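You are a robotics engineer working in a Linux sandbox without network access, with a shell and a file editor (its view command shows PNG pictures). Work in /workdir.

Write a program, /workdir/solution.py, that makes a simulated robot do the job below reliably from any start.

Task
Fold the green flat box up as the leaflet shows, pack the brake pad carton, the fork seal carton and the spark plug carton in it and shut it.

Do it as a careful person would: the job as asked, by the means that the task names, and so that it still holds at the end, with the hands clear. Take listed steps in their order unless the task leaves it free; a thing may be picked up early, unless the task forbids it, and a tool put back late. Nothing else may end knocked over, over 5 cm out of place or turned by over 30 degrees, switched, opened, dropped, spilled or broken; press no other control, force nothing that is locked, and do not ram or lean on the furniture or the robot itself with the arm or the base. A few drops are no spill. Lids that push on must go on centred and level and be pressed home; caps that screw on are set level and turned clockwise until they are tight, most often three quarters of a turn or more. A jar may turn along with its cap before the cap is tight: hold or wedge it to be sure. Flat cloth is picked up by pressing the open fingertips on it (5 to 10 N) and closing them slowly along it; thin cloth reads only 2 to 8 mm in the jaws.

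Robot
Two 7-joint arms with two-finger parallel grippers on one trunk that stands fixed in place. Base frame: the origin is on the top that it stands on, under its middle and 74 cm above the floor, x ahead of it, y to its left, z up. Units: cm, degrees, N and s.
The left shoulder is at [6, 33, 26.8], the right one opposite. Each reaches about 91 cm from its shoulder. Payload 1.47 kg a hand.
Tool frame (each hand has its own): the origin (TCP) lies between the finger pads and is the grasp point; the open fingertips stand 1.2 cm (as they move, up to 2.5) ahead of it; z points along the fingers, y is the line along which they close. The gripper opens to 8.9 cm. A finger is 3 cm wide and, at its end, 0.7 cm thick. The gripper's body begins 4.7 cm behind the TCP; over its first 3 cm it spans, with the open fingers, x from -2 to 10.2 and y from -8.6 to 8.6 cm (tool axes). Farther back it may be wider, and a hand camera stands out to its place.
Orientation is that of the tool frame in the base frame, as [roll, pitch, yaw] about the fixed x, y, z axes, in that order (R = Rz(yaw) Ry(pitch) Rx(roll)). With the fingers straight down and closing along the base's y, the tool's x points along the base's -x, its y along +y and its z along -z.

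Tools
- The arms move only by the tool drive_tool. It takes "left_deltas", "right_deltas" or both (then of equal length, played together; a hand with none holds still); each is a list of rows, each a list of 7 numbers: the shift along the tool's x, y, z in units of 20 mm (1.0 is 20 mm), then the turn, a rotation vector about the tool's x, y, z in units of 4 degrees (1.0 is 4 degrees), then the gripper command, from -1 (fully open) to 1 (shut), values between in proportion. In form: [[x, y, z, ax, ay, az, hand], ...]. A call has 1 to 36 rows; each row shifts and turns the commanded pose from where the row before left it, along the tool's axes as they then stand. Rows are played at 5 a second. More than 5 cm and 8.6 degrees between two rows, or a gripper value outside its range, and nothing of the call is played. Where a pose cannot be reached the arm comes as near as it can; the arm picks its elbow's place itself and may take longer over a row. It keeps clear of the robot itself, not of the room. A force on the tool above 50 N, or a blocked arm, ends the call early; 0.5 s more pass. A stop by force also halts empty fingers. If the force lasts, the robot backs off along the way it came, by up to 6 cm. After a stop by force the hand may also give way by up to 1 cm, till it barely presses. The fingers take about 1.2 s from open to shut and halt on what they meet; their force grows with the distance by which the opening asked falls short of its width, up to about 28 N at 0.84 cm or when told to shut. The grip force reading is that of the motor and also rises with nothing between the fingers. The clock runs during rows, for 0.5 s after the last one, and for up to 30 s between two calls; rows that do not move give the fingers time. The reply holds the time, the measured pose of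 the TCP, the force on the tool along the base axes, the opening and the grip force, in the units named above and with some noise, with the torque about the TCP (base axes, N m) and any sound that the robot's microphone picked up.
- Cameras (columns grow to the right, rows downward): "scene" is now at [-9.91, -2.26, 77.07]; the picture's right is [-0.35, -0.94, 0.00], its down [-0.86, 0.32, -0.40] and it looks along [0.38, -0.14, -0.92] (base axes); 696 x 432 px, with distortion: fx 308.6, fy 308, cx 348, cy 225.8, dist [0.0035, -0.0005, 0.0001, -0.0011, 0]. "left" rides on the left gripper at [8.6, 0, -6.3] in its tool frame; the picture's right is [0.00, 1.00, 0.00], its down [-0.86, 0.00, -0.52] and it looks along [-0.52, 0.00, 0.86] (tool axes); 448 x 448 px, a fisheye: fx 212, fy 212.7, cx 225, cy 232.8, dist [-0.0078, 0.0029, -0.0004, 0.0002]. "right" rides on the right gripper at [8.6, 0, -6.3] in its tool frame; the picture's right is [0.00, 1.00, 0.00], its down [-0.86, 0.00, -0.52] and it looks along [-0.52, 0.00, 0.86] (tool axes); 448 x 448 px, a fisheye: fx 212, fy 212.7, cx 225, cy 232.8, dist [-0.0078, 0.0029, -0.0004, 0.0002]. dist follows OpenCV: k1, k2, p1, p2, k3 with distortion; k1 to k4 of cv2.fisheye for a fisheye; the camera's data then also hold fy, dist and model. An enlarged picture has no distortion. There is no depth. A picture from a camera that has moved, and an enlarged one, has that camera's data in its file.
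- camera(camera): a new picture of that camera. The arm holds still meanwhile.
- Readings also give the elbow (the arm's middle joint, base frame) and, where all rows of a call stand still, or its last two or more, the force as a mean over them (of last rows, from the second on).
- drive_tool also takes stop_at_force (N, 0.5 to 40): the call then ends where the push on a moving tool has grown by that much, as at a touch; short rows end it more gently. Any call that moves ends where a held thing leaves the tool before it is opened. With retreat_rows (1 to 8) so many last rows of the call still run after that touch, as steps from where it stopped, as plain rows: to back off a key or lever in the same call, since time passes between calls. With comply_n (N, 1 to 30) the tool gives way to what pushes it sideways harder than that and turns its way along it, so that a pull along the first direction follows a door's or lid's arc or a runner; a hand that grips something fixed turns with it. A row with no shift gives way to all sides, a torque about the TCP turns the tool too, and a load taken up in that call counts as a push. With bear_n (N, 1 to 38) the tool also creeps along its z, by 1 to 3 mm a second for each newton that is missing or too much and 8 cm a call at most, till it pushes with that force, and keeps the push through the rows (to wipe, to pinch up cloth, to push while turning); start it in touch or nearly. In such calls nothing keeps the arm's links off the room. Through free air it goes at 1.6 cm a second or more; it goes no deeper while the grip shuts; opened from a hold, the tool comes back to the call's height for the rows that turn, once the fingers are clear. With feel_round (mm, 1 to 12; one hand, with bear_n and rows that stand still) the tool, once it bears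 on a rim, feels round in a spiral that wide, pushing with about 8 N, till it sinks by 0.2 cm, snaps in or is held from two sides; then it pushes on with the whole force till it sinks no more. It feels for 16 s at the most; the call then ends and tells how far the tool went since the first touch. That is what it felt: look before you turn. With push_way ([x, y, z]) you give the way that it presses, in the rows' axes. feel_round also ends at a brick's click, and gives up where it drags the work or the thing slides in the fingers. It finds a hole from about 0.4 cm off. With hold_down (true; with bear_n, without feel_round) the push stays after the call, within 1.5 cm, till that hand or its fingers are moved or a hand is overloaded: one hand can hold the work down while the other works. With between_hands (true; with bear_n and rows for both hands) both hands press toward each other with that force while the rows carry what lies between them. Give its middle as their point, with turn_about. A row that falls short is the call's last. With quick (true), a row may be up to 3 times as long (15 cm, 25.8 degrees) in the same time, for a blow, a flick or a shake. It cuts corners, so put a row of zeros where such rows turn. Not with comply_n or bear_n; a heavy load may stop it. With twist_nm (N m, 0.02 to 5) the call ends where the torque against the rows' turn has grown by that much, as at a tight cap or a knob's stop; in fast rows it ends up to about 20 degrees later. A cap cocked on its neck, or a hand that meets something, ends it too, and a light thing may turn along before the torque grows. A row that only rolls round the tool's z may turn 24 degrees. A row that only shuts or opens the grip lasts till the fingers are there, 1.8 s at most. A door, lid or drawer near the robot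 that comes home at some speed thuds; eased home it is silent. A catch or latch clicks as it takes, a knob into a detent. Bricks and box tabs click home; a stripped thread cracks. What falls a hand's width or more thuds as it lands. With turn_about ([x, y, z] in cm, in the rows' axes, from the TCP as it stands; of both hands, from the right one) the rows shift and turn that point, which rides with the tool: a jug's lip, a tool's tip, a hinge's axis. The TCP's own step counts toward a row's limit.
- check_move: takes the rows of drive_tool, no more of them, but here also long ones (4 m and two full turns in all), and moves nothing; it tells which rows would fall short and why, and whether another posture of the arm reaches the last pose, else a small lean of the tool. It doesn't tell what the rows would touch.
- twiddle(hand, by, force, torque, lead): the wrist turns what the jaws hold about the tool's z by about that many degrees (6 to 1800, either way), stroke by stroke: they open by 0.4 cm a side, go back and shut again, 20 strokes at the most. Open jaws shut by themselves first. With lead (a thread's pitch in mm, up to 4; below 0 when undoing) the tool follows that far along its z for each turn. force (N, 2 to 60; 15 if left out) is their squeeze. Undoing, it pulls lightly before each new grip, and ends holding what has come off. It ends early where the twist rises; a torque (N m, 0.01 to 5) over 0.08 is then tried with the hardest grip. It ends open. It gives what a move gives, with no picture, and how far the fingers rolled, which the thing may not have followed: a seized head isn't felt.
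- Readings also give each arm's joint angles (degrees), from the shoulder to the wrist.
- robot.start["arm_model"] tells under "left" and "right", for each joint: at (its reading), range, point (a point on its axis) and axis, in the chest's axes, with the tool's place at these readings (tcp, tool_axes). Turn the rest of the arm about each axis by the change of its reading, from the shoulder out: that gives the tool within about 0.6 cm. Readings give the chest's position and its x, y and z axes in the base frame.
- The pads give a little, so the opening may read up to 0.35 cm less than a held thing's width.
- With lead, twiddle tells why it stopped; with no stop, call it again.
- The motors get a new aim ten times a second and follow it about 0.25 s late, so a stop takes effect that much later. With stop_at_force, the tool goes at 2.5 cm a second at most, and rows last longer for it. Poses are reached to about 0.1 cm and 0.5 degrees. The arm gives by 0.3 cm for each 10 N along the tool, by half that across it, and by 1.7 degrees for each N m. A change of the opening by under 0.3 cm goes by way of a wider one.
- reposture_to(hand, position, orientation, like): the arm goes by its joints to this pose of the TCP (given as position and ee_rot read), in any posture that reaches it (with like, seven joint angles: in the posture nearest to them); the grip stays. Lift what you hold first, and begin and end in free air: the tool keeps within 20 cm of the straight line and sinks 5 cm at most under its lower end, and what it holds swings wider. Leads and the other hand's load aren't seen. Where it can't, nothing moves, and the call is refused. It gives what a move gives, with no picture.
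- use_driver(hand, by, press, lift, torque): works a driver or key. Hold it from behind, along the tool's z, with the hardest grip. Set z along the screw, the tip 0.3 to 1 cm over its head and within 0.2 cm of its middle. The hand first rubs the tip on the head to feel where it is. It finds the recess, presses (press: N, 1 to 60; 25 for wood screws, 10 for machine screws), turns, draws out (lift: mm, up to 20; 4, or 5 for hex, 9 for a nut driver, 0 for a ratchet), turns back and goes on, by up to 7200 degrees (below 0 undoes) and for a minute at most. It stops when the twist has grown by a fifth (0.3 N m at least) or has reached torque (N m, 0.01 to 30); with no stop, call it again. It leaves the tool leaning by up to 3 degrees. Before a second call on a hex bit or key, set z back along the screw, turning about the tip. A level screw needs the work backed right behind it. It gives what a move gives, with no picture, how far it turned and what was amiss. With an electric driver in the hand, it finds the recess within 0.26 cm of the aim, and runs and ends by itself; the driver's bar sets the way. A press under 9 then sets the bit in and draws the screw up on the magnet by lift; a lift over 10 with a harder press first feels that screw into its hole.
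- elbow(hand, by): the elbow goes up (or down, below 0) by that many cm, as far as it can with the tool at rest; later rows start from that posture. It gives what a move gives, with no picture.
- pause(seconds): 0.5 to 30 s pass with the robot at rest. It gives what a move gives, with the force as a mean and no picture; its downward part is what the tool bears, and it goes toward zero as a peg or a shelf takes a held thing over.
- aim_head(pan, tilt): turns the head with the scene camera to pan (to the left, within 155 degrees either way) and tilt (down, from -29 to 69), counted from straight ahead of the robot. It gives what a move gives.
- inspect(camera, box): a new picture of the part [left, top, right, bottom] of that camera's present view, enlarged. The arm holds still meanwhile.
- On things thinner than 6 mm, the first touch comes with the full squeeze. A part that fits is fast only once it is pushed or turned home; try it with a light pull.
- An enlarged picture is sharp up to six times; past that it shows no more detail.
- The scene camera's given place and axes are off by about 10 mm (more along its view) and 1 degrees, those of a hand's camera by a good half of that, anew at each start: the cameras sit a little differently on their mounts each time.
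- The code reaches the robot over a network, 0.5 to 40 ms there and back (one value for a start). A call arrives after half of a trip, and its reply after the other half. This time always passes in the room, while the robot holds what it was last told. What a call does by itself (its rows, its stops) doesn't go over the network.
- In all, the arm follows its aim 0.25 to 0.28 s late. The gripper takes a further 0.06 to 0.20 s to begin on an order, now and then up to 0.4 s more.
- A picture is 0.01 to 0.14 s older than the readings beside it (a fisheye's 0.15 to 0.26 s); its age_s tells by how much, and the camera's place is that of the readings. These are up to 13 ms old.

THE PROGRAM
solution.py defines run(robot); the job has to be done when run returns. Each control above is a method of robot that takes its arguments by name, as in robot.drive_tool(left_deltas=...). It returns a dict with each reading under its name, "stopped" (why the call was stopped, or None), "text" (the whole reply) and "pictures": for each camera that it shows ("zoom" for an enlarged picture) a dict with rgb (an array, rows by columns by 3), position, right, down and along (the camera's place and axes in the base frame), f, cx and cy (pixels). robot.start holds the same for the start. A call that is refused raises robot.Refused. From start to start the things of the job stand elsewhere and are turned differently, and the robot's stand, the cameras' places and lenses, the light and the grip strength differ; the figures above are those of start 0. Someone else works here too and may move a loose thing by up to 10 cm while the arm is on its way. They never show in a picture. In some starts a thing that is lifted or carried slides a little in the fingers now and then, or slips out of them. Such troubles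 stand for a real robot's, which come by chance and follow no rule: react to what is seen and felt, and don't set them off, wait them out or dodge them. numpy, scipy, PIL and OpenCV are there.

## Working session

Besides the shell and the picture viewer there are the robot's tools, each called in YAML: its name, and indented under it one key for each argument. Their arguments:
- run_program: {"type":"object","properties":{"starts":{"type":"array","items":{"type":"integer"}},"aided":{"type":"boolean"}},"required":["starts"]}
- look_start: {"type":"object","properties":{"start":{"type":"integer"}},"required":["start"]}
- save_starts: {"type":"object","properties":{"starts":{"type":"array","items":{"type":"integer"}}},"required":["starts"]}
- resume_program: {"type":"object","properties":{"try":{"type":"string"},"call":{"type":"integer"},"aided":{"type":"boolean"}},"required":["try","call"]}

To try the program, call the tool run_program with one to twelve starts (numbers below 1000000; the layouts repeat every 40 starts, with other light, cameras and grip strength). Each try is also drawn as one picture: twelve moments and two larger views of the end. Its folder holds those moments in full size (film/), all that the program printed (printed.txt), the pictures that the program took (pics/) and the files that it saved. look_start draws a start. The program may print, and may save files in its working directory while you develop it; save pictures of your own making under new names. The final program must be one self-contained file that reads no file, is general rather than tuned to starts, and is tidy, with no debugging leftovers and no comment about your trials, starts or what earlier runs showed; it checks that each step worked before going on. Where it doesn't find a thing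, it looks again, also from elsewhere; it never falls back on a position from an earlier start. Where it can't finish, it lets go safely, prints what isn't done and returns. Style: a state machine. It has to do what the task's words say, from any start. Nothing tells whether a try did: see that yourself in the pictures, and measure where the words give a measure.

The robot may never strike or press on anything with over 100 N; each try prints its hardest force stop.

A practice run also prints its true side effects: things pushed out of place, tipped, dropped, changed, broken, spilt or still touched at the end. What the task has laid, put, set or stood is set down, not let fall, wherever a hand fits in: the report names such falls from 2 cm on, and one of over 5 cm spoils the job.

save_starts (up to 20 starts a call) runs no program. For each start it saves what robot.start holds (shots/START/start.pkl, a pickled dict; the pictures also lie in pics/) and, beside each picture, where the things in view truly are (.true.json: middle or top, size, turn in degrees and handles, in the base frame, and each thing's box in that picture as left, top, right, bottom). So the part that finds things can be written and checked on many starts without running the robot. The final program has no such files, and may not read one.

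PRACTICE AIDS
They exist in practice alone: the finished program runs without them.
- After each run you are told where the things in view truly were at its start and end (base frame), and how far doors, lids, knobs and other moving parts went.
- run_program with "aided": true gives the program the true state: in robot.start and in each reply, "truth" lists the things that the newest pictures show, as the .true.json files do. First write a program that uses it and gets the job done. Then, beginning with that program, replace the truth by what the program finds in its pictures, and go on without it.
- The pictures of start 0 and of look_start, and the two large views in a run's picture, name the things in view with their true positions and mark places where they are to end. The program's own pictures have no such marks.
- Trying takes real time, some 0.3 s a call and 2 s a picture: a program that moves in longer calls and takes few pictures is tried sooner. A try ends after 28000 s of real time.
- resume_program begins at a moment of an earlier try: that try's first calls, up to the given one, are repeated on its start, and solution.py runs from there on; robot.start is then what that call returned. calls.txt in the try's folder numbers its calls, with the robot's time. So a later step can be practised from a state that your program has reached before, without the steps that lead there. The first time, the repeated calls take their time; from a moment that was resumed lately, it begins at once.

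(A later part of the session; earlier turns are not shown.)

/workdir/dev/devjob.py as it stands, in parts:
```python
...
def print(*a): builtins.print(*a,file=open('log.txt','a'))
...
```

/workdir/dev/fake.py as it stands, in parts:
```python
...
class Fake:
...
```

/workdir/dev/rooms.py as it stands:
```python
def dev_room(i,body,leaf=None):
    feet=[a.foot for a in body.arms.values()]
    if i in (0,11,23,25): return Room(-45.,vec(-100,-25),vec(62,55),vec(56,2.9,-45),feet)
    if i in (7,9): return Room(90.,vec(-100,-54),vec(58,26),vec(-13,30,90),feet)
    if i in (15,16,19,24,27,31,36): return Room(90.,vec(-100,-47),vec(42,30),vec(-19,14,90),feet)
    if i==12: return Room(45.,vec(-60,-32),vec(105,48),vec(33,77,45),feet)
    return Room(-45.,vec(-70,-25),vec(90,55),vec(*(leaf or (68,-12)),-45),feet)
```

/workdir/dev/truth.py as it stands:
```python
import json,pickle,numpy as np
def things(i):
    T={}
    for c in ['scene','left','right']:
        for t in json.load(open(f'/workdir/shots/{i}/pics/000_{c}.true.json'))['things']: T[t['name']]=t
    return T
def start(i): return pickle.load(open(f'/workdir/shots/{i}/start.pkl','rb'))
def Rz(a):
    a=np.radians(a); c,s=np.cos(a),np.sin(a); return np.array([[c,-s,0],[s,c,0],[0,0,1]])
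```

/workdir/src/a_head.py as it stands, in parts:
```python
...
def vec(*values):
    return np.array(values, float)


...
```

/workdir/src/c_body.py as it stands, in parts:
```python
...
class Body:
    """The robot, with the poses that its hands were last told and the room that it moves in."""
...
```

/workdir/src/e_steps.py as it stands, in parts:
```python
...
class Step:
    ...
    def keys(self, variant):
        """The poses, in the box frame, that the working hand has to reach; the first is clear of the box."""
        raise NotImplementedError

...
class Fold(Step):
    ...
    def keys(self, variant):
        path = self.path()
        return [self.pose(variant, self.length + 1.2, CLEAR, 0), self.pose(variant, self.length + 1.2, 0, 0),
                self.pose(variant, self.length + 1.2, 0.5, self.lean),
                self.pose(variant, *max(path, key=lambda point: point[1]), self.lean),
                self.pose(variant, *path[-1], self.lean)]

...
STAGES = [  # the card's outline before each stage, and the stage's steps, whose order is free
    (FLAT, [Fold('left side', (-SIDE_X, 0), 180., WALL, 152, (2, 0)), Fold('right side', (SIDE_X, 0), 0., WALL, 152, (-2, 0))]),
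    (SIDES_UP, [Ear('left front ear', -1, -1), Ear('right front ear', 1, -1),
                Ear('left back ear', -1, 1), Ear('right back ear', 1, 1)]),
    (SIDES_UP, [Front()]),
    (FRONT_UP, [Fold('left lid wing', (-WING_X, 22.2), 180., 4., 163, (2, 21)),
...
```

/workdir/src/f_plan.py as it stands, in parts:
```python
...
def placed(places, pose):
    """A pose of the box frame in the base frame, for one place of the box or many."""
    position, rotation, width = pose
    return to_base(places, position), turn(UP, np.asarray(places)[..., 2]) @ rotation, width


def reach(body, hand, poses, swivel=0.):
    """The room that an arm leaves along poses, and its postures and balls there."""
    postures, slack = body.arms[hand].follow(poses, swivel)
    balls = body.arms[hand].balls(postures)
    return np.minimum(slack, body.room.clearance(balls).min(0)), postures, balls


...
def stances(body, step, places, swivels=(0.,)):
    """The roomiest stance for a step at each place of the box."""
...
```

```bash
cd /workdir; export OMP_NUM_THREADS=1 OPENBLAS_NUM_THREADS=1; grep -h " felt \| lost " runs/055_*/log.txt | awk '{print $1,$2,($1=="felt"?($3>1.5?"ok":"FAIL"):"")}' | sort | uniq -c; grep -h " set " runs/055_*/log.txt | sed 's/.*\] //' | tr '\n' ';'; echo; cat > /tmp/t.py <<'E'
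import sys; sys.argv=['x']; __name__='m'
exec(open('/workdir/dev/fake.py').read())
np.set_printoptions(precision=1)
r=Fake(8); b=Body(r); b.room=dev_room(8,b,(75.3,-17.6))
st=STAGES[2][1][0]
for p in ([33,-18,-152],[33.2,-17.9,-152],[33.3,-17.8,-152],[34,-18,-152],[32,-18,-152],[33,-17,-152],[33,-19,-152],[33,-18,-149],[33,-18,-155]):
    s=stances(b,st,np.array([p],float),(0,25,-25))[0]; print(p,round(s.room,1),s.worker,s.variant)
for v in (90,-90):
  for sw in (0,25,-25):
    f,q,_=reach(b,'right',[placed(vec(33.2,-17.9,-152),k) for k in st.keys(v)],sw); print(v,sw,f,q[:,5],q[:,4],q[:,6])
E
python /tmp/t.py; cat /tmp/fake2.txt /tmp/fake3.txt | grep -c start
```

```text
     10 felt 152 ok
     23 felt 160 FAIL
      3 felt 160 ok
      2 felt 163 ok
      1 felt 172 ok
      1 lost 25 
      3 lost 52 
RS=19;LS=18;RS=19;LS=20;RS=19;LS=20;;FW=-0 IW=1 WT=28;LLW=18;RLW=18;LF=19;RS=20;LS=17;;FW=1 IW=1 WT=28;;;;;;;;;RS=19;LS=19;;FW=-0 IW=1 WT=29;;;;;;;;;;;;;
[33, -18, -152] 2.4 right -90
[33.2, -17.9, -152] -5.1 right 90
[33.3, -17.8, -152] -5.1 right 90
[34, -18, -152] -5.0 right 90
[32, -18, -152] 2.4 right -90
[33, -17, -152] -5.3 right 90
[33, -19, -152] 2.4 right -90
[33, -18, -149] 2.4 right -90
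[33, -18, -155] -4.4 right 90
90 0 2.525155199182431 [41.7 24.  42.9 51.  45.3 60.5 57.4 25.4] [  0.   -0.  -19.5 -22.  -26.4 -34.9 -35.8  -3.5] [-146.5 -146.5 -123.7 -136.3 -138.8 -118.4 -120.4 -163.4]
90 25 1.0281794651154332 [41.9 24.3 45.2 49.5 43.5 63.9 59.7 25.4] [  6.2  -8.7 -27.8 -16.4 -20.3 -40.  -39.5   2.8] [-151.2 -140.1 -117.5 -140.8 -143.4 -114.4 -117.5 -167.9]
90 -25 4.765447166878066 [41.9 24.3 41.2 53.4 48.3 57.4 55.  26.4] [ -6.2   8.7  -9.3 -28.8 -34.  -28.7 -31.3 -16.2] [-141.7 -152.8 -131.3 -131.  -132.9 -123.3 -124.  -154.3]
-90 0 5.857048655611105 [41.7 24.  42.9 51.  45.3 60.5 57.4 25.4] [ -0.   -0.  -19.5 -22.  -26.4 -34.9 -35.8  -3.5] [33.5 33.5 56.3 43.7 41.2 61.6 59.6 16.6]
-90 25 5.854524125344871 [41.9 24.3 45.2 49.5 43.5 63.9 59.7 25.4] [  6.2  -8.7 -27.8 -16.4 -20.3 -40.  -39.5   2.8] [28.8 39.9 62.4 39.2 36.6 65.6 62.5 12.1]
-90 -25 5.529620724281848 [41.9 24.3 41.2 53.4 48.3 57.4 55.  26.4] [ -6.2   8.7  -9.3 -28.8 -34.  -28.7 -31.3 -16.2] [38.3 27.2 48.7 49.  47.1 56.7 56.  25.7]
29
```

```bash
cd /workdir; ls; wc -l src/*.py dev/*.py; ps aux | grep -E "python|load" | head
```

```text
__pycache__
dev
old
pics
runs
shots
solution.py
src
start0
view
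    89 src/a_head.py
   130 src/b_arm.py
   200 src/c_body.py
   365 src/e_steps.py
   178 src/f_plan.py
   318 src/g_job.py
    41 dev/b1.py
    35 dev/b2.py
    16 dev/b3.py
    24 dev/cam.py
    81 dev/devjob.py
    18 dev/e1.py
    33 dev/e2.py
    31 dev/e3.py
    44 dev/e4.py
    24 dev/e5.py
    14 dev/e6.py
    80 dev/fake.py
    32 dev/kin.py
    94 dev/lib0.py
    15 dev/mkr.py
    14 dev/mont.py
    18 dev/p1.py
    11 dev/p2.py
     7 dev/p3.py
    17 dev/p4.py
     1 dev/plan31.py
     1 dev/plan8.py
    36 dev/probe.py
     9 dev/r1.py
     7 dev/rooms.py
    10 dev/stands.py
    13 dev/t1.py
    17 dev/tplan.py
     9 dev/truth.py
  2032 total
agent     7274  0.0  0.0   4320  2660 ?        S    00:39   0:00 grep -E python|load
```

```bash
cd /workdir; cat src/a_head.py src/b_arm.py
```

```text
"""Fold a flat mailer box, pack three cartons in it and shut it, with two arms.

Units are cm, degrees and N. The box frame has its origin under the middle of the box's floor,
Y towards the lid and X to the right of that.
"""
import itertools
import re
from dataclasses import dataclass

import cv2
import numpy as np
from scipy import ndimage, optimize, sparse
from scipy.sparse.csgraph import dijkstra
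from scipy.spatial.transform import Rotation

HANDS = ('left', 'right')
OTHER = {'left': 'right', 'right': 'left'}
UP = np.array([0., 0., 1.])


class Trouble(Exception):
    """A step did not work."""


# ---------------------------------------------------------------- geometry

def vec(*values):
    return np.array(values, float)


def norm(v):
    return np.linalg.norm(v, axis=-1)


def sin(degrees):
    return np.sin(np.radians(degrees))


def cos(degrees):
    return np.cos(np.radians(degrees))


def wrap(degrees):
    return (degrees + 180) % 360 - 180


def heading(degrees):
    """The level unit vector with that azimuth."""
    return np.stack([cos(degrees), sin(degrees), np.zeros_like(degrees, float)], -1)


def azimuth(v):
    return np.degrees(np.arctan2(v[..., 1], v[..., 0]))


def turn(axis, degrees):
    """Rotation matrices about one unit axis."""
    x, y, z = axis
    k = np.array([[0, -z, y], [z, 0, -x], [-y, x, 0]])
    degrees = np.asarray(degrees, float)[..., None, None]
    return np.eye(3) + sin(degrees) * k + (1 - cos(degrees)) * (k @ k)


def apply(rotation, v):
    return (rotation @ np.asarray(v, float)[..., None])[..., 0]


def to_base(place, points):
    """Points of the frame that stands at place (x, y, yaw), in the base frame."""
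    place = np.asarray(place, float)
    return apply(turn(UP, place[..., 2]), points) + place * [1, 1, 0]


def from_base(place, points):
    place = np.asarray(place, float)
    return apply(turn(UP, -place[..., 2]), points - place * [1, 1, 0])


def attitude(towards, lean=0., camera=0.):
    """Fingers down, the hand's body leaning towards an azimuth, its camera so far round from that."""
    return turn(UP, towards) @ turn([0, 1, 0], lean) @ turn(UP, camera) @ np.diag([1., -1., -1.])


def box_distance(points, low, high):
    """Signed distance of points from an axis-parallel box."""
    beyond = np.maximum(np.asarray(low) - points, points - np.asarray(high))
    return norm(np.maximum(beyond, 0)) + np.minimum(beyond.max(-1), 0)


# ---------------------------------------------------------------- arms and what stands in their way

OPEN = 8.9
TIP = 0.65      # thickness of a fingertip
HAND_BALLS = np.array([  # x, y, z in the tool frame and radius; the first two are the fingers
    [0, 0, 0.9, 1.6], [0, 0, -1.8, 1.9], [0, 2, -4, 1.9], [0, -2, -4, 1.9], [0, 3.2, -7.5, 2.8], [0, -3.2, -7.5, 2.8],
    [7.8, 0, -7.8, 3.2], [3.5, 0, -9, 3.5], [0, 0, -13, 5], [0, 0, -19, 5], [0, 0, -24.7, 5.5]])
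ARM_RADII = np.r_[HAND_BALLS[:, 3], 7, 6, 6, 6.5, 9.5, 7, 7, 10]


def finger_length(width):
    """How far the fingertips stand ahead of the TCP."""
    return np.sqrt(30.25 - (width / 2 - 0.9) ** 2) - 2.98


class Arm:
    """Kinematics of one arm, for many postures at once."""

    def __init__(self, start, hand):
        model = start['arm_model'][hand]
        axes, chest = np.array(start['chest axes']).T, np.array(start['chest position'])
        self.zero = np.array(model['at'])
        self.low, self.high = np.array(model['range']).T
        self.points = np.array(model['point']) @ axes.T + chest
        self.axes = np.array(model['axis']) @ axes.T
        self.axes /= norm(self.axes)[:, None]
        self.tcp = axes @ model['tcp'] + chest
        self.tool = Rotation.from_matrix(axes @ np.array(model['tool_axes']).T).as_matrix()
        self.foot = self.points[0] * [1, 1, 0]
        self.sense = np.sign(self.axes[0, 2])

    def frames(self, q):
        """The tool's position and axes, and a point and the axis of each joint."""
        q = np.asarray(q, float)
        rotation, shift, points, axes = np.broadcast_to(np.eye(3), q.shape[:-1] + (3, 3)), 0., [], []
        for i in range(7):
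            points.append(rotation @ self.points[i] + shift)
            axes.append(rotation @ self.axes[i])
            rotation = rotation @ turn(self.axes[i], q[..., i] - self.zero[i])
            shift = points[-1] - rotation @ self.points[i]
        return rotation @ self.tcp + shift, rotation @ self.tool, np.stack(points, -2), np.stack(axes, -2)

    def guess(self, position, rotation, swivel=0.):
        """An elbow-up posture that roughly suits a pose."""
        reach = position - 20 * rotation[..., 2] - self.foot
        q = np.zeros(reach.shape[:-1] + (7,)) + [0, 20, swivel, 105, 0, 55, 0]
        q[..., 0] = self.sense * azimuth(reach) - swivel
        _, tool, _, axes = self.frames(q)
        q[..., 6] = np.degrees(np.arctan2((np.cross(tool[..., 0], rotation[..., 0]) * axes[..., 6, :]).sum(-1),
                                          (tool[..., 0] * rotation[..., 0]).sum(-1)))
        return q

    def solve(self, position, rotation, q, rounds=10):
        """The posture next to q that reaches a pose, and by how much it misses."""
        for i in range(rounds + 1):
            at, tool, points, axes = self.frames(q)
            error = np.concatenate([position - at, 12.5 * np.cross(tool, rotation, axis=-2).sum(-1)], -1)
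            if i == rounds or norm(error).max() < 0.01:
                return q, norm(error)
            error *= np.minimum(1, 15 / (norm(error) + 1e-9))[..., None]
            slope = np.concatenate([np.cross(axes, at[..., None, :] - points), 25 * axes], -1)
            push = np.linalg.solve(slope.swapaxes(-1, -2) @ slope + 3 * np.eye(6), error[..., None])
            q = q + np.degrees(slope @ push)[..., 0]

    def follow(self, poses, swivel=0., q=None):
        """Postures along a run of poses (first axis), and the least slack that they leave."""
        q = self.guess(*poses[0][:2], swivel) if q is None else q
        postures, slack = [], np.inf
        for position, rotation, *_ in poses:
            q, miss = self.solve(position, rotation, q, 6 if postures else 10)
            limits = np.minimum(q - self.low, self.high - q).min(-1) - 4
            stretched = np.minimum(q[..., 3] - 42, q[..., 5] - 6)      # elbow and wrist stay bent
            slack = np.minimum(slack, np.where(miss < 0.3, np.minimum(limits, stretched) / 3, -10 - miss))
            postures.append(q)
        return np.array(postures), slack

    def balls(self, q):
        """Middles of the balls (ARM_RADII) that enclose the hand and the arm."""
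        at, tool, points, _ = self.frames(q)
        shoulder, upper, elbow, wrist = (points[..., i, :] for i in (1, 2, 3, 5))
        links = [wrist + share * (elbow - wrist) for share in (0, 0.25, 0.5, 0.75, 1)]
        links += [upper + share * (shoulder - upper) for share in (0.33, 0.67, 1)]
        hand = at[..., None, :] + HAND_BALLS[:, :3] @ tool.swapaxes(-1, -2)
        return np.concatenate([hand, np.stack(links, -2)], -2)


def distances(points, others):
    """The distance of each point from each of the others."""
    squares = (points ** 2).sum(-1)[..., None] + (others ** 2).sum(-1)[..., None, :] - 2 * points @ others.swapaxes(-1, -2)
    return np.sqrt(np.maximum(squares, 0))


def gap_between(balls, others):
    return (distances(balls, others) - ARM_RADII[:, None] - ARM_RADII).min((-1, -2))


@dataclass
class Room:
    """The table and the leaflet, in a frame whose Y runs towards the wall."""
    yaw: float
    low: np.ndarray         # the table's corners
    high: np.ndarray
    leaflet: np.ndarray     # its place in the base frame
    feet: list              # where the arms stand

    def inside(self, points):
        """How far within the table's edge the points lie."""
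        return -box_distance(from_base([0, 0, self.yaw], points)[..., :2], self.low, self.high)

    def distance(self, points):
        """Distance from the wall, the leaflet, the mast and the arms' feet."""
        z = points[..., 2]
        wall = self.high[1] - from_base([0, 0, self.yaw], points)[..., 1]
        x, y, _ = np.abs(np.moveaxis(from_base(self.leaflet, points), -1, 0))
        slope = np.maximum((y - 9.5) * 0.941 + z * 0.337, z - 26.5)
        leaflet = box_distance(np.stack([x, slope], -1), [-99, -99], [21, 0])
        mast = np.minimum(norm(points[..., :2]) - 4.5,
                          box_distance(np.stack([norm(points[..., :2] - [1, 0]), z], -1), [-99, -99], [6.5, 20]))
        feet = [box_distance(np.stack([norm((points - foot)[..., :2]), z], -1), [-99, -99], [6.5, 20])
                for foot in self.feet]
        return np.min([wall, leaflet, mast] + feet, 0)

    def clearance(self, balls, level=0.):
        """The room that an arm leaves; all but the fingers keep above the level."""
        free = (self.distance(balls[..., :-2, :]) - ARM_RADII[:-2]).min(-1)
        own = norm(balls[..., :12, :] - balls[..., -1:, :]) - ARM_RADII[:12] - ARM_RADII[-1]
        above = balls[..., 2:, 2] - ARM_RADII[2:] - level + 3
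        return np.min([free, own.min(-1) + 2, above.min(-1)], 0)
```

```bash
cd /workdir; cat src/c_body.py
```

```text
# ---------------------------------------------------------------- moving the robot

CLEAR = 9.      # fingertips travel this high, above the walls of the box


class Body:
    """The robot, with the poses that its hands were last told and the room that it moves in."""

    def __init__(self, robot):
        self.robot, self.reading, self.room, self.clicks = robot, dict(robot.start), None, 0
        self.arms = {hand: Arm(robot.start, hand) for hand in HANDS}
        self.aim = {hand: self.pose(hand) for hand in HANDS}
        self.width = {hand: self.opening(hand) if self.opening(hand) > 0.7 else 0. for hand in HANDS}

    def call(self, tool, **arguments):
        reply = getattr(self.robot, tool)(**arguments)
        self.reading.update(reply)
        self.clicks += str(reply.get('heard')).count('click')
        return reply

    def pose(self, hand):
        return (np.array(self.reading[hand + '_position'], float),
                Rotation.from_euler('xyz', self.reading[hand + '_ee_rot'], degrees=True).as_matrix())

    def force(self, hand):
        return np.array(self.reading[hand + '_force'], float)

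    def opening(self, hand):
        return self.reading[hand + '_gripper_width']

    def joints(self, hand):
        return np.array(self.reading[hand + '_joint angles'], float)

    def course(self, hand, poses, step):
        """Poses (position, rotation, opening) cut into rows' lengths; None leaves a part as it is."""
        course = [(*self.aim[hand], self.width[hand])]
        for pose in poses:
            position, rotation, width = course[-1]
            goal, facing, opening = (old if new is None else new for old, new in zip(course[-1], pose))
            twist = Rotation.from_matrix(rotation.T @ facing).as_rotvec(degrees=True)
            count = int(np.ceil(max(norm(goal - position) / step, norm(twist) / 6, abs(opening - width) / 1.5, 0.5)))
            course += [(position + share * (goal - position),
                        rotation @ Rotation.from_rotvec(share * twist, degrees=True).as_matrix(),
                        width + share * (opening - width)) for share in np.arange(1, count + 1) / count]
        return course[1:]

    def rows(self, hand, course):
        """The rows of drive_tool for a course."""
        rows = []
        for goal, facing, width in course:
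            position, rotation = self.aim[hand]
            twist = Rotation.from_matrix(rotation.T @ facing).as_rotvec(degrees=True)
            rows.append(np.r_[(goal - position) @ rotation / 2, twist / 4, np.clip(1 - 2 * width / OPEN, -1, 1)].tolist())
            self.aim[hand], self.width[hand] = (goal, facing), width
        return rows

    def move(self, hand, poses, step=3., carrying=False, **options):
        """Drive a hand through poses.

        Card that slides off a finger counts as a lost load with the robot, so unless the hand is
        carrying something, both hands take up their course again after such a stop."""
        course, other = self.course(hand, poses, step), OTHER[hand]
        while course:
            reply = self.call('drive_tool', **{hand + '_deltas': self.rows(hand, course[:36])}, **options)
            if not reply['stopped']:
                course = course[36:]
                continue
            held = self.aim[other]
            self.aim = {each: self.pose(each) for each in HANDS}
            row = re.search(r'row (\d+).*held thing left', reply['stopped'])
            if carrying or options or not row:
                raise Trouble(reply['stopped'])
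            self.move(other, [(*held, None)])
            course = self.course(hand, course[min(int(row[1]), len(course) - 1):], 4)

    def shift(self, hand, by, step=3., **options):
        self.move(hand, [(self.aim[hand][0] + by, None, None)], step, **options)

    def lag(self, hand):
        """What has to be added to a position for the hand to get there."""
        return self.aim[hand][0] - self.pose(hand)[0]

    def press(self, hand, pushes, limit=2.):
        """Advance in small steps until the hand pushes along each way with its force; tells if it does."""
        ways, forces = (np.array(part, float) for part in zip(*pushes))
        start, stiffness = self.aim[hand][0], np.full(len(ways), 30.)
        now = -ways @ self.force(hand)
        for _ in range(10):
            if (np.abs(forces - now) < np.maximum(1.8, 0.15 * forces)).all():
                return True
            steps = np.clip((forces - now) / stiffness, -0.6, np.where(now > 3, 0.6, 0.3))
            if (ways @ (self.aim[hand][0] - start) > limit).any():
                return False
            self.shift(hand, steps @ ways, 0.35)
            before, now = now, -ways @ self.force(hand)
            learnt = (before > 3) & (np.abs(steps) > 0.1)
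            stiffness[learnt] = np.clip((now - before)[learnt] / steps[learnt], 15, 120)
        return False

    def rise(self, hand, height=CLEAR, **options):
        """Lift a hand straight up until its fingertips are at that height."""
        short = height + 2.5 - self.aim[hand][0][2]
        if short > 0.5:
            self.shift(hand, short * UP, **options)

    def home(self, hand):
        """A posture that is drawn back, out of the other arm's way."""
        arm = self.arms[hand]
        postures = np.array([[arm.sense * way, -35, 0, 125, 0, 90, self.joints(hand)[6]] for way in range(-90, 91, 15)])
        balls = arm.balls(postures)
        middle = np.abs(balls[:, 0, 1])
        return postures[np.argmax(np.minimum(self.room.clearance(balls), 8) * 3 - np.abs(middle - 42))]

    def free(self, hand, postures, other):
        """The room that an arm has in postures, with the other arm in its posture."""
        balls = self.arms[hand].balls(postures)
        return np.min([self.room.clearance(balls, 5.5), balls[:, 0, 2] - 7,
                       gap_between(balls, self.arms[OTHER[hand]].balls(other))], 0)

    def route(self, hand, goal, other):
        """Postures that lead to the goal past the room and the other arm, or None."""
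        arm, ends = self.arms[hand], np.array([self.joints(hand), goal])
        position, rotation = arm.frames(ends)[:2]
        inward = (arm.foot - position) * [1, 1, 0]
        inward *= np.maximum(0, 1 - 55 / norm(inward))[:, None]
        vias = [arm.solve(position + inward + UP * np.maximum(0, height - position[:, 2:]), rotation, ends)[0]
                for height in (22, 38)]
        vias += [[[way, back, 0, elbow, 0, wrist, ends[:, 6].mean()]
                  for way in np.r_[ends[:, 0], np.linspace(*ends[:, 0], 5)[1:-1], self.home(hand)[0]]
                  for back, elbow, wrist in ((-35, 125, 90), (-55, 150, 80), (-20, 60, 100))]]
        vias = np.clip(np.concatenate(vias), arm.low + 2, arm.high - 2)
        nodes = np.r_[ends, vias[self.free(hand, vias, other) > 1.5]]
        need = np.minimum(self.free(hand, nodes, other) - 1, 1.5)
        lengths = np.abs(nodes[:, None] - nodes).max(-1) + 25
        while True:
            before, way = dijkstra(lengths, indices=0, return_predecessors=True)[1], [1]
            if before[1] < 0:
                return None
            while way[0]:
                way.insert(0, before[way[0]])
            blocked = [(a, b) for a, b in zip(way, way[1:]) if min(need[a], need[b]) > self.free(
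                hand, np.linspace(nodes[a], nodes[b], int(lengths[a, b] / 4)), other).min()]
            if not blocked:
                return list(nodes[way[1:]])
            for a, b in blocked:
                lengths[a, b] = lengths[b, a] = 0

    def swing(self, hand, goal, halvings=2):
        """Go straight to a posture by the joints, in halves where the robot refuses the whole."""
        start = self.joints(hand)
        if np.abs(goal - start).max() < 1:
            return
        position, rotation = self.arms[hand].frames(goal)[:2]
        try:
            reply = self.call('reposture_to', hand=hand, position=position.tolist(), like=goal.tolist(),
                              orientation=Rotation.from_matrix(rotation).as_euler('xyz', degrees=True).tolist())
        except self.robot.Refused as refusal:
            if not halvings:
                raise Trouble(f'the {hand} arm may not move: {refusal}')
            self.swing(hand, (start + goal) / 2, halvings - 1)
            self.swing(hand, goal, halvings - 1)
            return
        self.aim[hand] = position, rotation
        if reply['stopped']:
            self.aim = {each: self.pose(each) for each in HANDS}
            raise Trouble(f"the {hand} arm was stopped on its way: {reply['stopped']}")

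    def travel(self, goals):
        """Bring one arm or both to postures, one stepping aside for the other where need be."""
        goals = dict(goals)
        for hand in goals:
            self.rise(hand)
        aside = []
        while goals:
            for hand, goal in goals.items():
                other = self.joints(OTHER[hand])
                roomy = gap_between(self.arms[hand].balls(goal), self.arms[OTHER[hand]].balls(other)) > 0
                route = roomy and self.route(hand, goal, other)
                if route:
                    del goals[hand]
                    break
            else:
                for hand in sorted(set(HANDS) - set(aside), key=lambda each: each in goals):
                    self.rise(hand)
                    route = self.route(hand, self.home(hand), self.joints(OTHER[hand]))
                    if route:
                        aside.append(hand)
                        break
                else:
                    raise Trouble('the arms find no free way')
            for posture in route:
                self.swing(hand, posture)



    def make_room(self, hand, postures):
        """Send the other arm home if it stands near any of these postures."""
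        other = OTHER[hand]
        if gap_between(self.arms[hand].balls(postures), self.arms[other].balls(self.joints(other))).min() < 4:
            self.travel({other: self.home(other)})
```

```bash
cd /workdir; cat src/e_steps.py
```

```text
# ---------------------------------------------------------------- the steps of the leaflet

CARD = 0.3
STIFFNESS = 14.     # of an arm across its tool, in N/cm
NOTCH = 0.7     # a step on the back of each finger lies this far behind its tip
SIDE_X, WALL_Y, EAR_Y, LID_Y, WING_X, FLAP_Y, WALL = 9.65, 8.16, 7.81, 12.94, 9.2, 28.24, 4.8


def along(corners, spacing=3.):
    """Points along a line through corners."""
    corners = np.array(corners, float)
    return np.concatenate([np.linspace(a, b, int(norm(b - a) / spacing) + 1, endpoint=False)
                           for a, b in zip(corners, corners[1:])] + [corners[-1:]])


def mirrored(half, z):
    """Points round an outline, of which the right half is given."""
    return along([(x, y, z) for x, y in half + [(-x, y) for x, y in half[::-1]] + half[:1]])


LID_OUTLINE = [(13.2, 18.3), (13.2, 26.2), (8.5, 28.2), (7.5, 32.2)]
FLAT = mirrored([(9.3, -18.4), (14.4, -13), (14.4, 13)] + LID_OUTLINE, 1)
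SIDES_UP = mirrored([(9.3, -18.4), (11, -13.7), (11, 13)] + LID_OUTLINE, 1)
FRONT_UP = mirrored([(10, -8.5), (10, 13)] + LID_OUTLINE, 1)
WINGS_UP = mirrored([(10, -8.5), (10, 28.5)], 1)
RIM = mirrored([(SIDE_X, -7.5), (SIDE_X, EAR_Y)], WALL)


def fingers_at(tip, rotation, width=0.):
    """The pose that puts the middle between the fingertips at a point."""
    return tip - rotation[..., 2] * finger_length(width), rotation, width


class Step:
    """One hand presses the card on the table at `hold`, leaning towards `away`; the other works."""
    name, hold, away, weight, brace, grounded = '', None, 0., 15., 0., ()
    variants = (90, -90)

    def keys(self, variant):
        """The poses, in the box frame, that the working hand has to reach; the first is clear of the box."""
        raise NotImplementedError

    def last_keys(self, variant):
        """The poses that it has to reach after the other hand has left."""
        return []

    def perform(self, job):
        raise NotImplementedError


class Fold(Step):
    """Fold a panel that lies flat: prise its edge off the table, then push it over its crease."""
    lean, bulk, grip, brace = 18., TIP, 11., 5.
    prising = 0, 8, 16, 25, 34, 43      # far enough for the crease to take a set

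    def __init__(self, name, crease, out, length, angle, hold):
        self.name, self.crease, self.out, self.length, self.angle = name, vec(*crease, 0), out, length, angle
        self.hold, self.away = vec(*hold, CARD), out + 180
        self.grounded = [self.crease + heading(out) * (length + 1.5)]

    def pose(self, variant, x, z, lean, width=0.):
        """Fingers with their innermost tip edge x out from the crease and z above the table."""
        out = heading(self.out)
        tip = self.crease + x * out + z * UP + (self.bulk + width / 2) * (out * cos(lean) - UP * sin(lean))
        return fingers_at(tip, attitude(self.out, lean, variant), width)

    def corner(self, job):
        """Where (x, z) the innermost tip edge of the working hand is."""
        tip = job.tip() - self.crease
        lean = np.degrees(np.arccos(-job.body.pose(job.stance.worker)[1][2, 2].clip(-1, 1)))
        return vec(tip @ heading(self.out) - self.bulk * cos(lean), tip[2] + self.bulk * sin(lean))

    @staticmethod
    def arc(angle, radius):
        """Where a point of the panel's outer face is (x, z) at a fold angle."""
        return vec(radius * cos(angle) + CARD / 2 * sin(angle), CARD / 2 * (1 - cos(angle)) + radius * sin(angle))

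    def edge(self, angle):
        """Where the panel's edge is (x, z) while it is prised up."""
        return self.arc(angle, self.length)

    def notched(self, edge):
        """Where the tip is (x, z) when the panel's edge sits firmly in the notch on the finger's back."""
        return np.maximum(edge * (1 - 0.4 / norm(edge)) - NOTCH * vec(sin(self.lean), cos(self.lean)), [-99, 0.45])

    def path(self):
        under = [self.notched(self.edge(angle)) for angle in (28, 40, 55)]
        return under + [self.arc(angle, self.length - 1) for angle in np.linspace(70, self.angle, 7)]

    def keys(self, variant):
        path = self.path()
        return [self.pose(variant, self.length + 1.2, CLEAR, 0), self.pose(variant, self.length + 1.2, 0, 0),
                self.pose(variant, self.length + 1.2, 0.5, self.lean),
                self.pose(variant, *max(path, key=lambda point: point[1]), self.lean),
                self.pose(variant, *path[-1], self.lean)]

    def bite(self, job):
        """Wedge a corner of the shut fingers against the panel's edge and lift it by friction; tells if it slipped."""
        body, hand = job.body, job.stance.worker
        inward = -heading(self.out + job.place[2])
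        position, rotation, _ = self.pose(job.stance.variant, self.length + 1.2, 0, 0)
        rotation = turn(heading(self.out + 90), -2) @ turn(heading(self.out), -2) @ turn(UP, 3) @ rotation
        job.approach([(position + 0.6 * UP, rotation, 0.)])
        job.work([(position - 0.1 * UP, rotation, 0.)], 0.15)
        body.press(hand, [(-UP, 3)])
        body.shift(hand, 1.2 * inward, 0.4)
        body.press(hand, [(-UP, 3), (inward, self.grip)], 1.8)
        job.log('edge')
        if -body.force(hand) @ inward < 5:      # the edge stands off the table already
            return False
        for last, angle in zip(self.prising, self.prising[1:]):
            x, z = self.edge(angle) - self.edge(last)
            more = np.clip((self.grip + body.force(hand) @ inward) / STIFFNESS, -0.2, 0.4)
            body.shift(hand, z * UP + (more + 0.1 - x) * inward, 0.3)
            if -body.force(hand) @ inward < 1.5:
                job.log(f'lost {angle}')
                return last < 25
        job.log('prised')
        return False

    def ease_off(self, job):
        """Let the panel sink back gently."""
        x, z = self.corner(job)
        job.work([self.pose(job.stance.variant, self.length + out, height, 0) for out, height in
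                  ((0, max(0.4, z / 2.5)), (1.2, 0.6))] if x > self.length - 1 else
                 [self.pose(job.stance.variant, self.length + 1.2, max(z, 0.6), 0)], 0.4)

    def resisted(self, job, angle):
        """Whether the panel pushes back on the fingers, as it does when they hold it at that angle."""
        job.body.call('pause', seconds=1)
        force = np.array(job.body.reading[job.stance.worker + '_mean force'])
        job.log(f'felt {angle} {force @ (heading(self.out + job.place[2]) * sin(angle) - UP * cos(angle)):.1f}')
        return force @ (heading(self.out + job.place[2]) * sin(angle) - UP * cos(angle)) > 1.5

    def lift(self, job):
        """Get the fingers under the panel and take it along its path."""
        variant, path = job.stance.variant, self.path()
        job.work([self.pose(variant, self.length + 1.2, CLEAR, 0)], 3)
        for _ in range(4):
            slipped = self.bite(job)
            self.ease_off(job)
            if slipped:
                continue
            job.approach([self.pose(variant, self.length + 1.2, 0.9, self.lean)])
            job.log('set')
            job.work([self.pose(variant, self.length + x, z, self.lean) for x, z in ((0.7, 0.3), (-0.4, 0.4))], 0.3)
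            job.work([self.pose(variant, *point, self.lean) for point in path[:3]], 0.7)
            job.work([self.pose(variant, *point, self.lean) for point in path[3:]])
            if self.resisted(job, self.angle):
                return
            job.work([self.pose(variant, *path[-1] + [0, 2], self.lean), self.pose(variant, path[-1][0], CLEAR + 2, 0),
                      self.pose(variant, self.length + 1.2, CLEAR + 2, 0)], 3)
        raise Trouble(f'the {self.name} did not come off the table')

    def perform(self, job):
        variant = job.stance.variant
        self.lift(job)
        x, z = np.clip(self.path()[-1] - self.corner(job), -0.5, 0.5)
        job.body.shift(job.stance.worker, x * heading(self.out + job.place[2]) + z * UP, 0.3)
        job.body.call('pause', seconds=5)
        job.log('held')
        back = [self.arc(angle, self.length - 0.5) for angle in np.linspace(self.angle - 15, 75, 5)]
        job.work([self.pose(variant, *point, self.lean) for point in back + [vec(2.5, CLEAR)]], 2)
        job.log('left')


class Ear(Step):
    """Sweep an ear of a raised side round its upright crease."""
    variants, angle, weight = (0, 90, 180, -90), 150, 10.

    def __init__(self, name, side, end):
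        self.name, self.mirror = name, vec(side, end, 0)
        self.hold, self.away = vec(-2 * side, -2 * end, CARD), azimuth(-self.mirror)

    def pose(self, variant, angle, z=1.5):
        """Shut fingers against the ear's outer face at a fold angle."""
        rotation = attitude(variant)
        outward, behind = vec(-sin(angle), cos(angle), 0) * self.mirror, vec(cos(angle), sin(angle), 0) * self.mirror
        bulk = np.abs(behind @ rotation[:, :2]) @ [1.5, 1.3] + CARD / 2
        return fingers_at(vec(SIDE_X + 0.3, EAR_Y, 0) * self.mirror + 3.3 * outward + bulk * behind + z * UP, rotation)

    def keys(self, variant):
        return [self.pose(variant, -52, CLEAR), self.pose(variant, -52), self.pose(variant, self.angle)]

    def perform(self, job):
        variant = job.stance.variant
        job.approach(self.keys(variant)[:2])
        job.work([self.pose(variant, angle) for angle in np.linspace(-30, self.angle, 12)], 1.8)
        job.body.call('pause', seconds=4)
        job.log('held')
        job.work([self.pose(variant, angle) for angle in np.linspace(self.angle - 20, 65, 4)]
                 + [self.pose(variant, 65, CLEAR)], 3)
        job.log('left')


class Front(Fold):
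    """Raise the front wall, roll its inner half over the ears and pinch the tabs into their slots."""
    grip, prising = 10., (0, 6, 14, 23, 33, 43, 52)

    def __init__(self):
        super().__init__('front wall', (0, -WALL_Y), -90., 10.05, 160, (0, 3))

    def edge(self, angle):
        return self.arc(min(angle, 4 + angle / 5, 10), WALL) + self.arc(angle, self.length - WALL)

    def path(self):
        curling = [self.notched(self.edge(angle)) for angle in (20, 32, 44, 56)]
        raising = [self.notched(self.arc(angle, 8.9)) for angle in (45, 58)] + [self.arc(angle, 8) for angle in (72, 86, 100)]
        return curling + raising + [vec(-2.7, 7.8), vec(-3.5, 7), vec(-3.5, 6)]

    def rolling(self, variant, angle, lean, gap):
        """The inner finger's pad on the inner wall; the outer finger stands off the front wall by the gap."""
        x, z = vec(gap - 0.6, WALL + 0.1) + self.arc(angle, 3.7)
        return self.pose(variant, x - TIP * cos(lean), z + TIP * sin(lean), lean, (CARD / 2 + gap - x) / cos(lean))

    def astride(self, variant, x, z, width, lean=38):
        """Open fingers with the tip of the outer pad at (x, z)."""
        return self.pose(variant, x - (width + TIP) * cos(lean), z + (width + TIP) * sin(lean), lean, width)

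    def keys(self, variant):
        return super().keys(variant) + [self.astride(variant, 3.8, 2.2, 8.5), self.rolling(variant, 172, 36, 0.3),
                                        self.rolling(variant, 250, 0, 0)]

    def perform(self, job):
        body, hand, variant = job.body, job.stance.worker, job.stance.variant
        self.lift(job)
        for x, z, lean in ((-3.4, 5.2, 18), (-3.3, 4.4, 14), (-4.5, 3.7, 8), (-4.3, 3.0, 2), (-4.1, 2.4, 0)):
            job.work([self.pose(variant, x, z, lean)], 0.6)
            if body.force(hand)[2] > 20:
                break
        job.log('shut')
        job.work([self.pose(variant, x, z, 14) for x, z in ((-3.8, 4.5), (-3, 7.5), (-1, 10), (1, 11.5))], 1.5)
        job.log('released')
        clicks = body.clicks
        for attempt in range(4):
            job.approach([self.astride(variant, 8, 9.5, 8.5), self.astride(variant, 3.8, 2.2, 8.5)], 2)
            job.work([self.astride(variant, x, 3.3, width) for x, width in ((0.4, 8.5), (0.4, 5.6))], 1)
            job.log('up')
            for angle, lean, gap in ((172, 36, 0.3), (188, 28, 0.3), (203, 18, 0.2), (217, 8, 0.1), (230, 0, 0), (242, 0, 0)):
                job.work([self.rolling(variant, angle, lean, gap)], 1.5)
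                job.log(f'open {angle}')
            job.work([self.pose(variant, -1.6 - TIP, 1.5, 0, 1.75)])
            job.log('low')
            job.work([self.pose(variant, -0.33 - TIP, 1.6, 0, 0.)])
            body.call('pause', seconds=1)
            job.log('pinched')
            if body.opening(hand) > 1.2:
                body.shift(hand, 0.5 * UP, 0.2)
                job.log('lifted')
                body.shift(hand, -0.5 * UP, 0.2)
                job.log('lowered')
            body.move(hand, [(None, None, 3.)])
            body.rise(hand, CLEAR + 1)
            job.log('left')
            job.approach([self.pose(variant, -0.4 - TIP, z, 0) for z in (CLEAR + 1, 5.8)])
            job.work([self.pose(variant, -0.4 - TIP, 5.1, 0)], 0.2)
            firm = body.press(hand, [(-UP, 10)], 0.8) and body.press(hand, [(-UP, 24)])
            job.log(f'top {firm} {body.clicks - clicks}')
            body.rise(hand, CLEAR + 2)
            if firm and body.clicks > clicks:
                return
        raise Trouble('the tabs of the front wall did not click')


class Pack(Step):
    """Lay the cartons on the box's floor."""
    name = 'cartons'

    def keys(self, variant):
        return [fingers_at(vec(x, 0, z), attitude(variant), 7) for x, z in ((0, CLEAR + 3), (-5, 1), (5, 1))]


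class Lid(Fold):
    """Crease the back wall by a wing, then push it up with the lid and bring the lid down on the box."""
    variants = tuple(itertools.product((0, 180), (1, -1)))      # the camera's side and the wing
    lean, bulk, brace = 15., 1.5, 0.

    def __init__(self):
        super().__init__('lid', (0, WALL_Y), 90., FLAP_Y - WALL_Y + CARD / 2, 110, (1.7, -3))
        self.hold[2] += 2.2

    def pose(self, variant, x, z, lean, width=0.):
        return super().pose(variant[0], x, z, lean, width)

    @staticmethod
    def by_wing(variant, wall, lid, width, short=0.):
        """Fingers astride a wing, with the back wall and the lid at fold angles, drawn back by so much."""
        camera, side = variant
        tip, rotation = vec(side * WING_X, 20.5, 1.5), attitude(90, 25, camera)
        for y, angle in ((LID_Y, lid), (WALL_Y, wall)):
            hinge, fold = vec(0, y, CARD / 2), turn([1, 0, 0], angle)
            tip, rotation = hinge + fold @ (tip - hinge), fold @ rotation
        return fingers_at(tip - short * rotation[:, 2], rotation, width)

    @staticmethod
    def over(angle):
        """Where the tip is (x, z) on the lid once the back wall stands."""
        return vec(0, WALL) + Fold.arc(angle, np.interp(angle, [90, 150, 180], [13, 10.5, 11.2]))

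    def path(self):
        below = 2.8 * vec(sin(self.lean), cos(self.lean))
        return ([self.edge(angle) - below for angle in np.linspace(12, 72, 7)] + [self.arc(84, 17.6)]
                + [self.over(angle) for angle in (96, self.angle)])

    def keys(self, variant):
        return [self.by_wing(variant, 0, 0, 3, CLEAR), self.by_wing(variant, 0, 0, 0), self.by_wing(variant, 60, -18, 0),
                self.pose(variant, self.length + 1.5, 1.5, self.lean), self.pose(variant, *self.over(self.angle), self.lean)]

    def last_keys(self, variant):
        return [self.pose(variant, *self.over(180), self.lean)]

    def perform(self, job):
        body, hand, variant = job.body, job.stance.worker, job.stance.variant
        job.approach([self.by_wing(variant, 0, 0, 3.2, short) for short in (CLEAR, 3.5)])
        job.work([self.by_wing(variant, 0, 0, width) for width in (3.2, 0)], 1.5)
        job.watch('pinched')
        for wall, lid in ((15, 0), (30, -3), (45, -10), (60, -18)):
            job.work([self.by_wing(variant, wall, lid, 0)])
            job.log(f'wall {wall}')
        body.call('pause', seconds=3)
        job.work([self.by_wing(variant, wall, lid, 0) for wall, lid in ((48, -8), (36, -2))])
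        job.log('lowered')
        job.work([self.by_wing(variant, 36, -2, 3.2, short) for short in (0, CLEAR)], 2)
        job.watch('let go')
        job.work([self.pose(variant, self.length + 1.5, z, self.lean) for z in (19, 1.5)], 3)
        for point in self.path():
            job.work([self.pose(variant, *point, self.lean)], 1.5)
            job.log('path')
        job.withdraw()
        job.watch('alone')
        for force, seconds in ((12, 5), (20, 15), (28, 30)):
            for angle in (120, 130, 140, 150, 157, 163, 168, 173, 177, 180):
                job.work([self.pose(variant, *self.over(angle), self.lean)], 0.8)
                job.log(f'{angle}')
                if body.force(hand)[2] > 15:
                    break
            body.press(hand, [(-UP, force)], 1.)
            job.log('pressed')
            body.shift(hand, -heading(self.out + job.place[2]), 0.3)
            job.log('forward')
            body.call('pause', seconds=seconds)
            body.shift(hand, UP, 0.3)
            job.log('up 1')
            body.shift(hand, 3 * UP, 0.6)
            job.watch('up 4')
            if job.shut():
                body.call('pause', seconds=20)
                job.watch('later')
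                break
            job.work([self.pose(variant, *self.over(angle), self.lean) for angle in (140, 120)])
            job.log('back')


STAGES = [  # the card's outline before each stage, and the stage's steps, whose order is free
    (FLAT, [Fold('left side', (-SIDE_X, 0), 180., WALL, 152, (2, 0)), Fold('right side', (SIDE_X, 0), 0., WALL, 152, (-2, 0))]),
    (SIDES_UP, [Ear('left front ear', -1, -1), Ear('right front ear', 1, -1),
                Ear('left back ear', -1, 1), Ear('right back ear', 1, 1)]),
    (SIDES_UP, [Front()]),
    (FRONT_UP, [Fold('left lid wing', (-WING_X, 22.2), 180., 4., 163, (2, 21)),
                Fold('right lid wing', (WING_X, 22.2), 0., 4., 163, (-2, 21)),
                Fold('lid flap', (0, FLAP_Y), 90., 3.96, 172, (0, 18))]),
    (WINGS_UP, [Pack()]),
    (WINGS_UP, [Lid()])]
```

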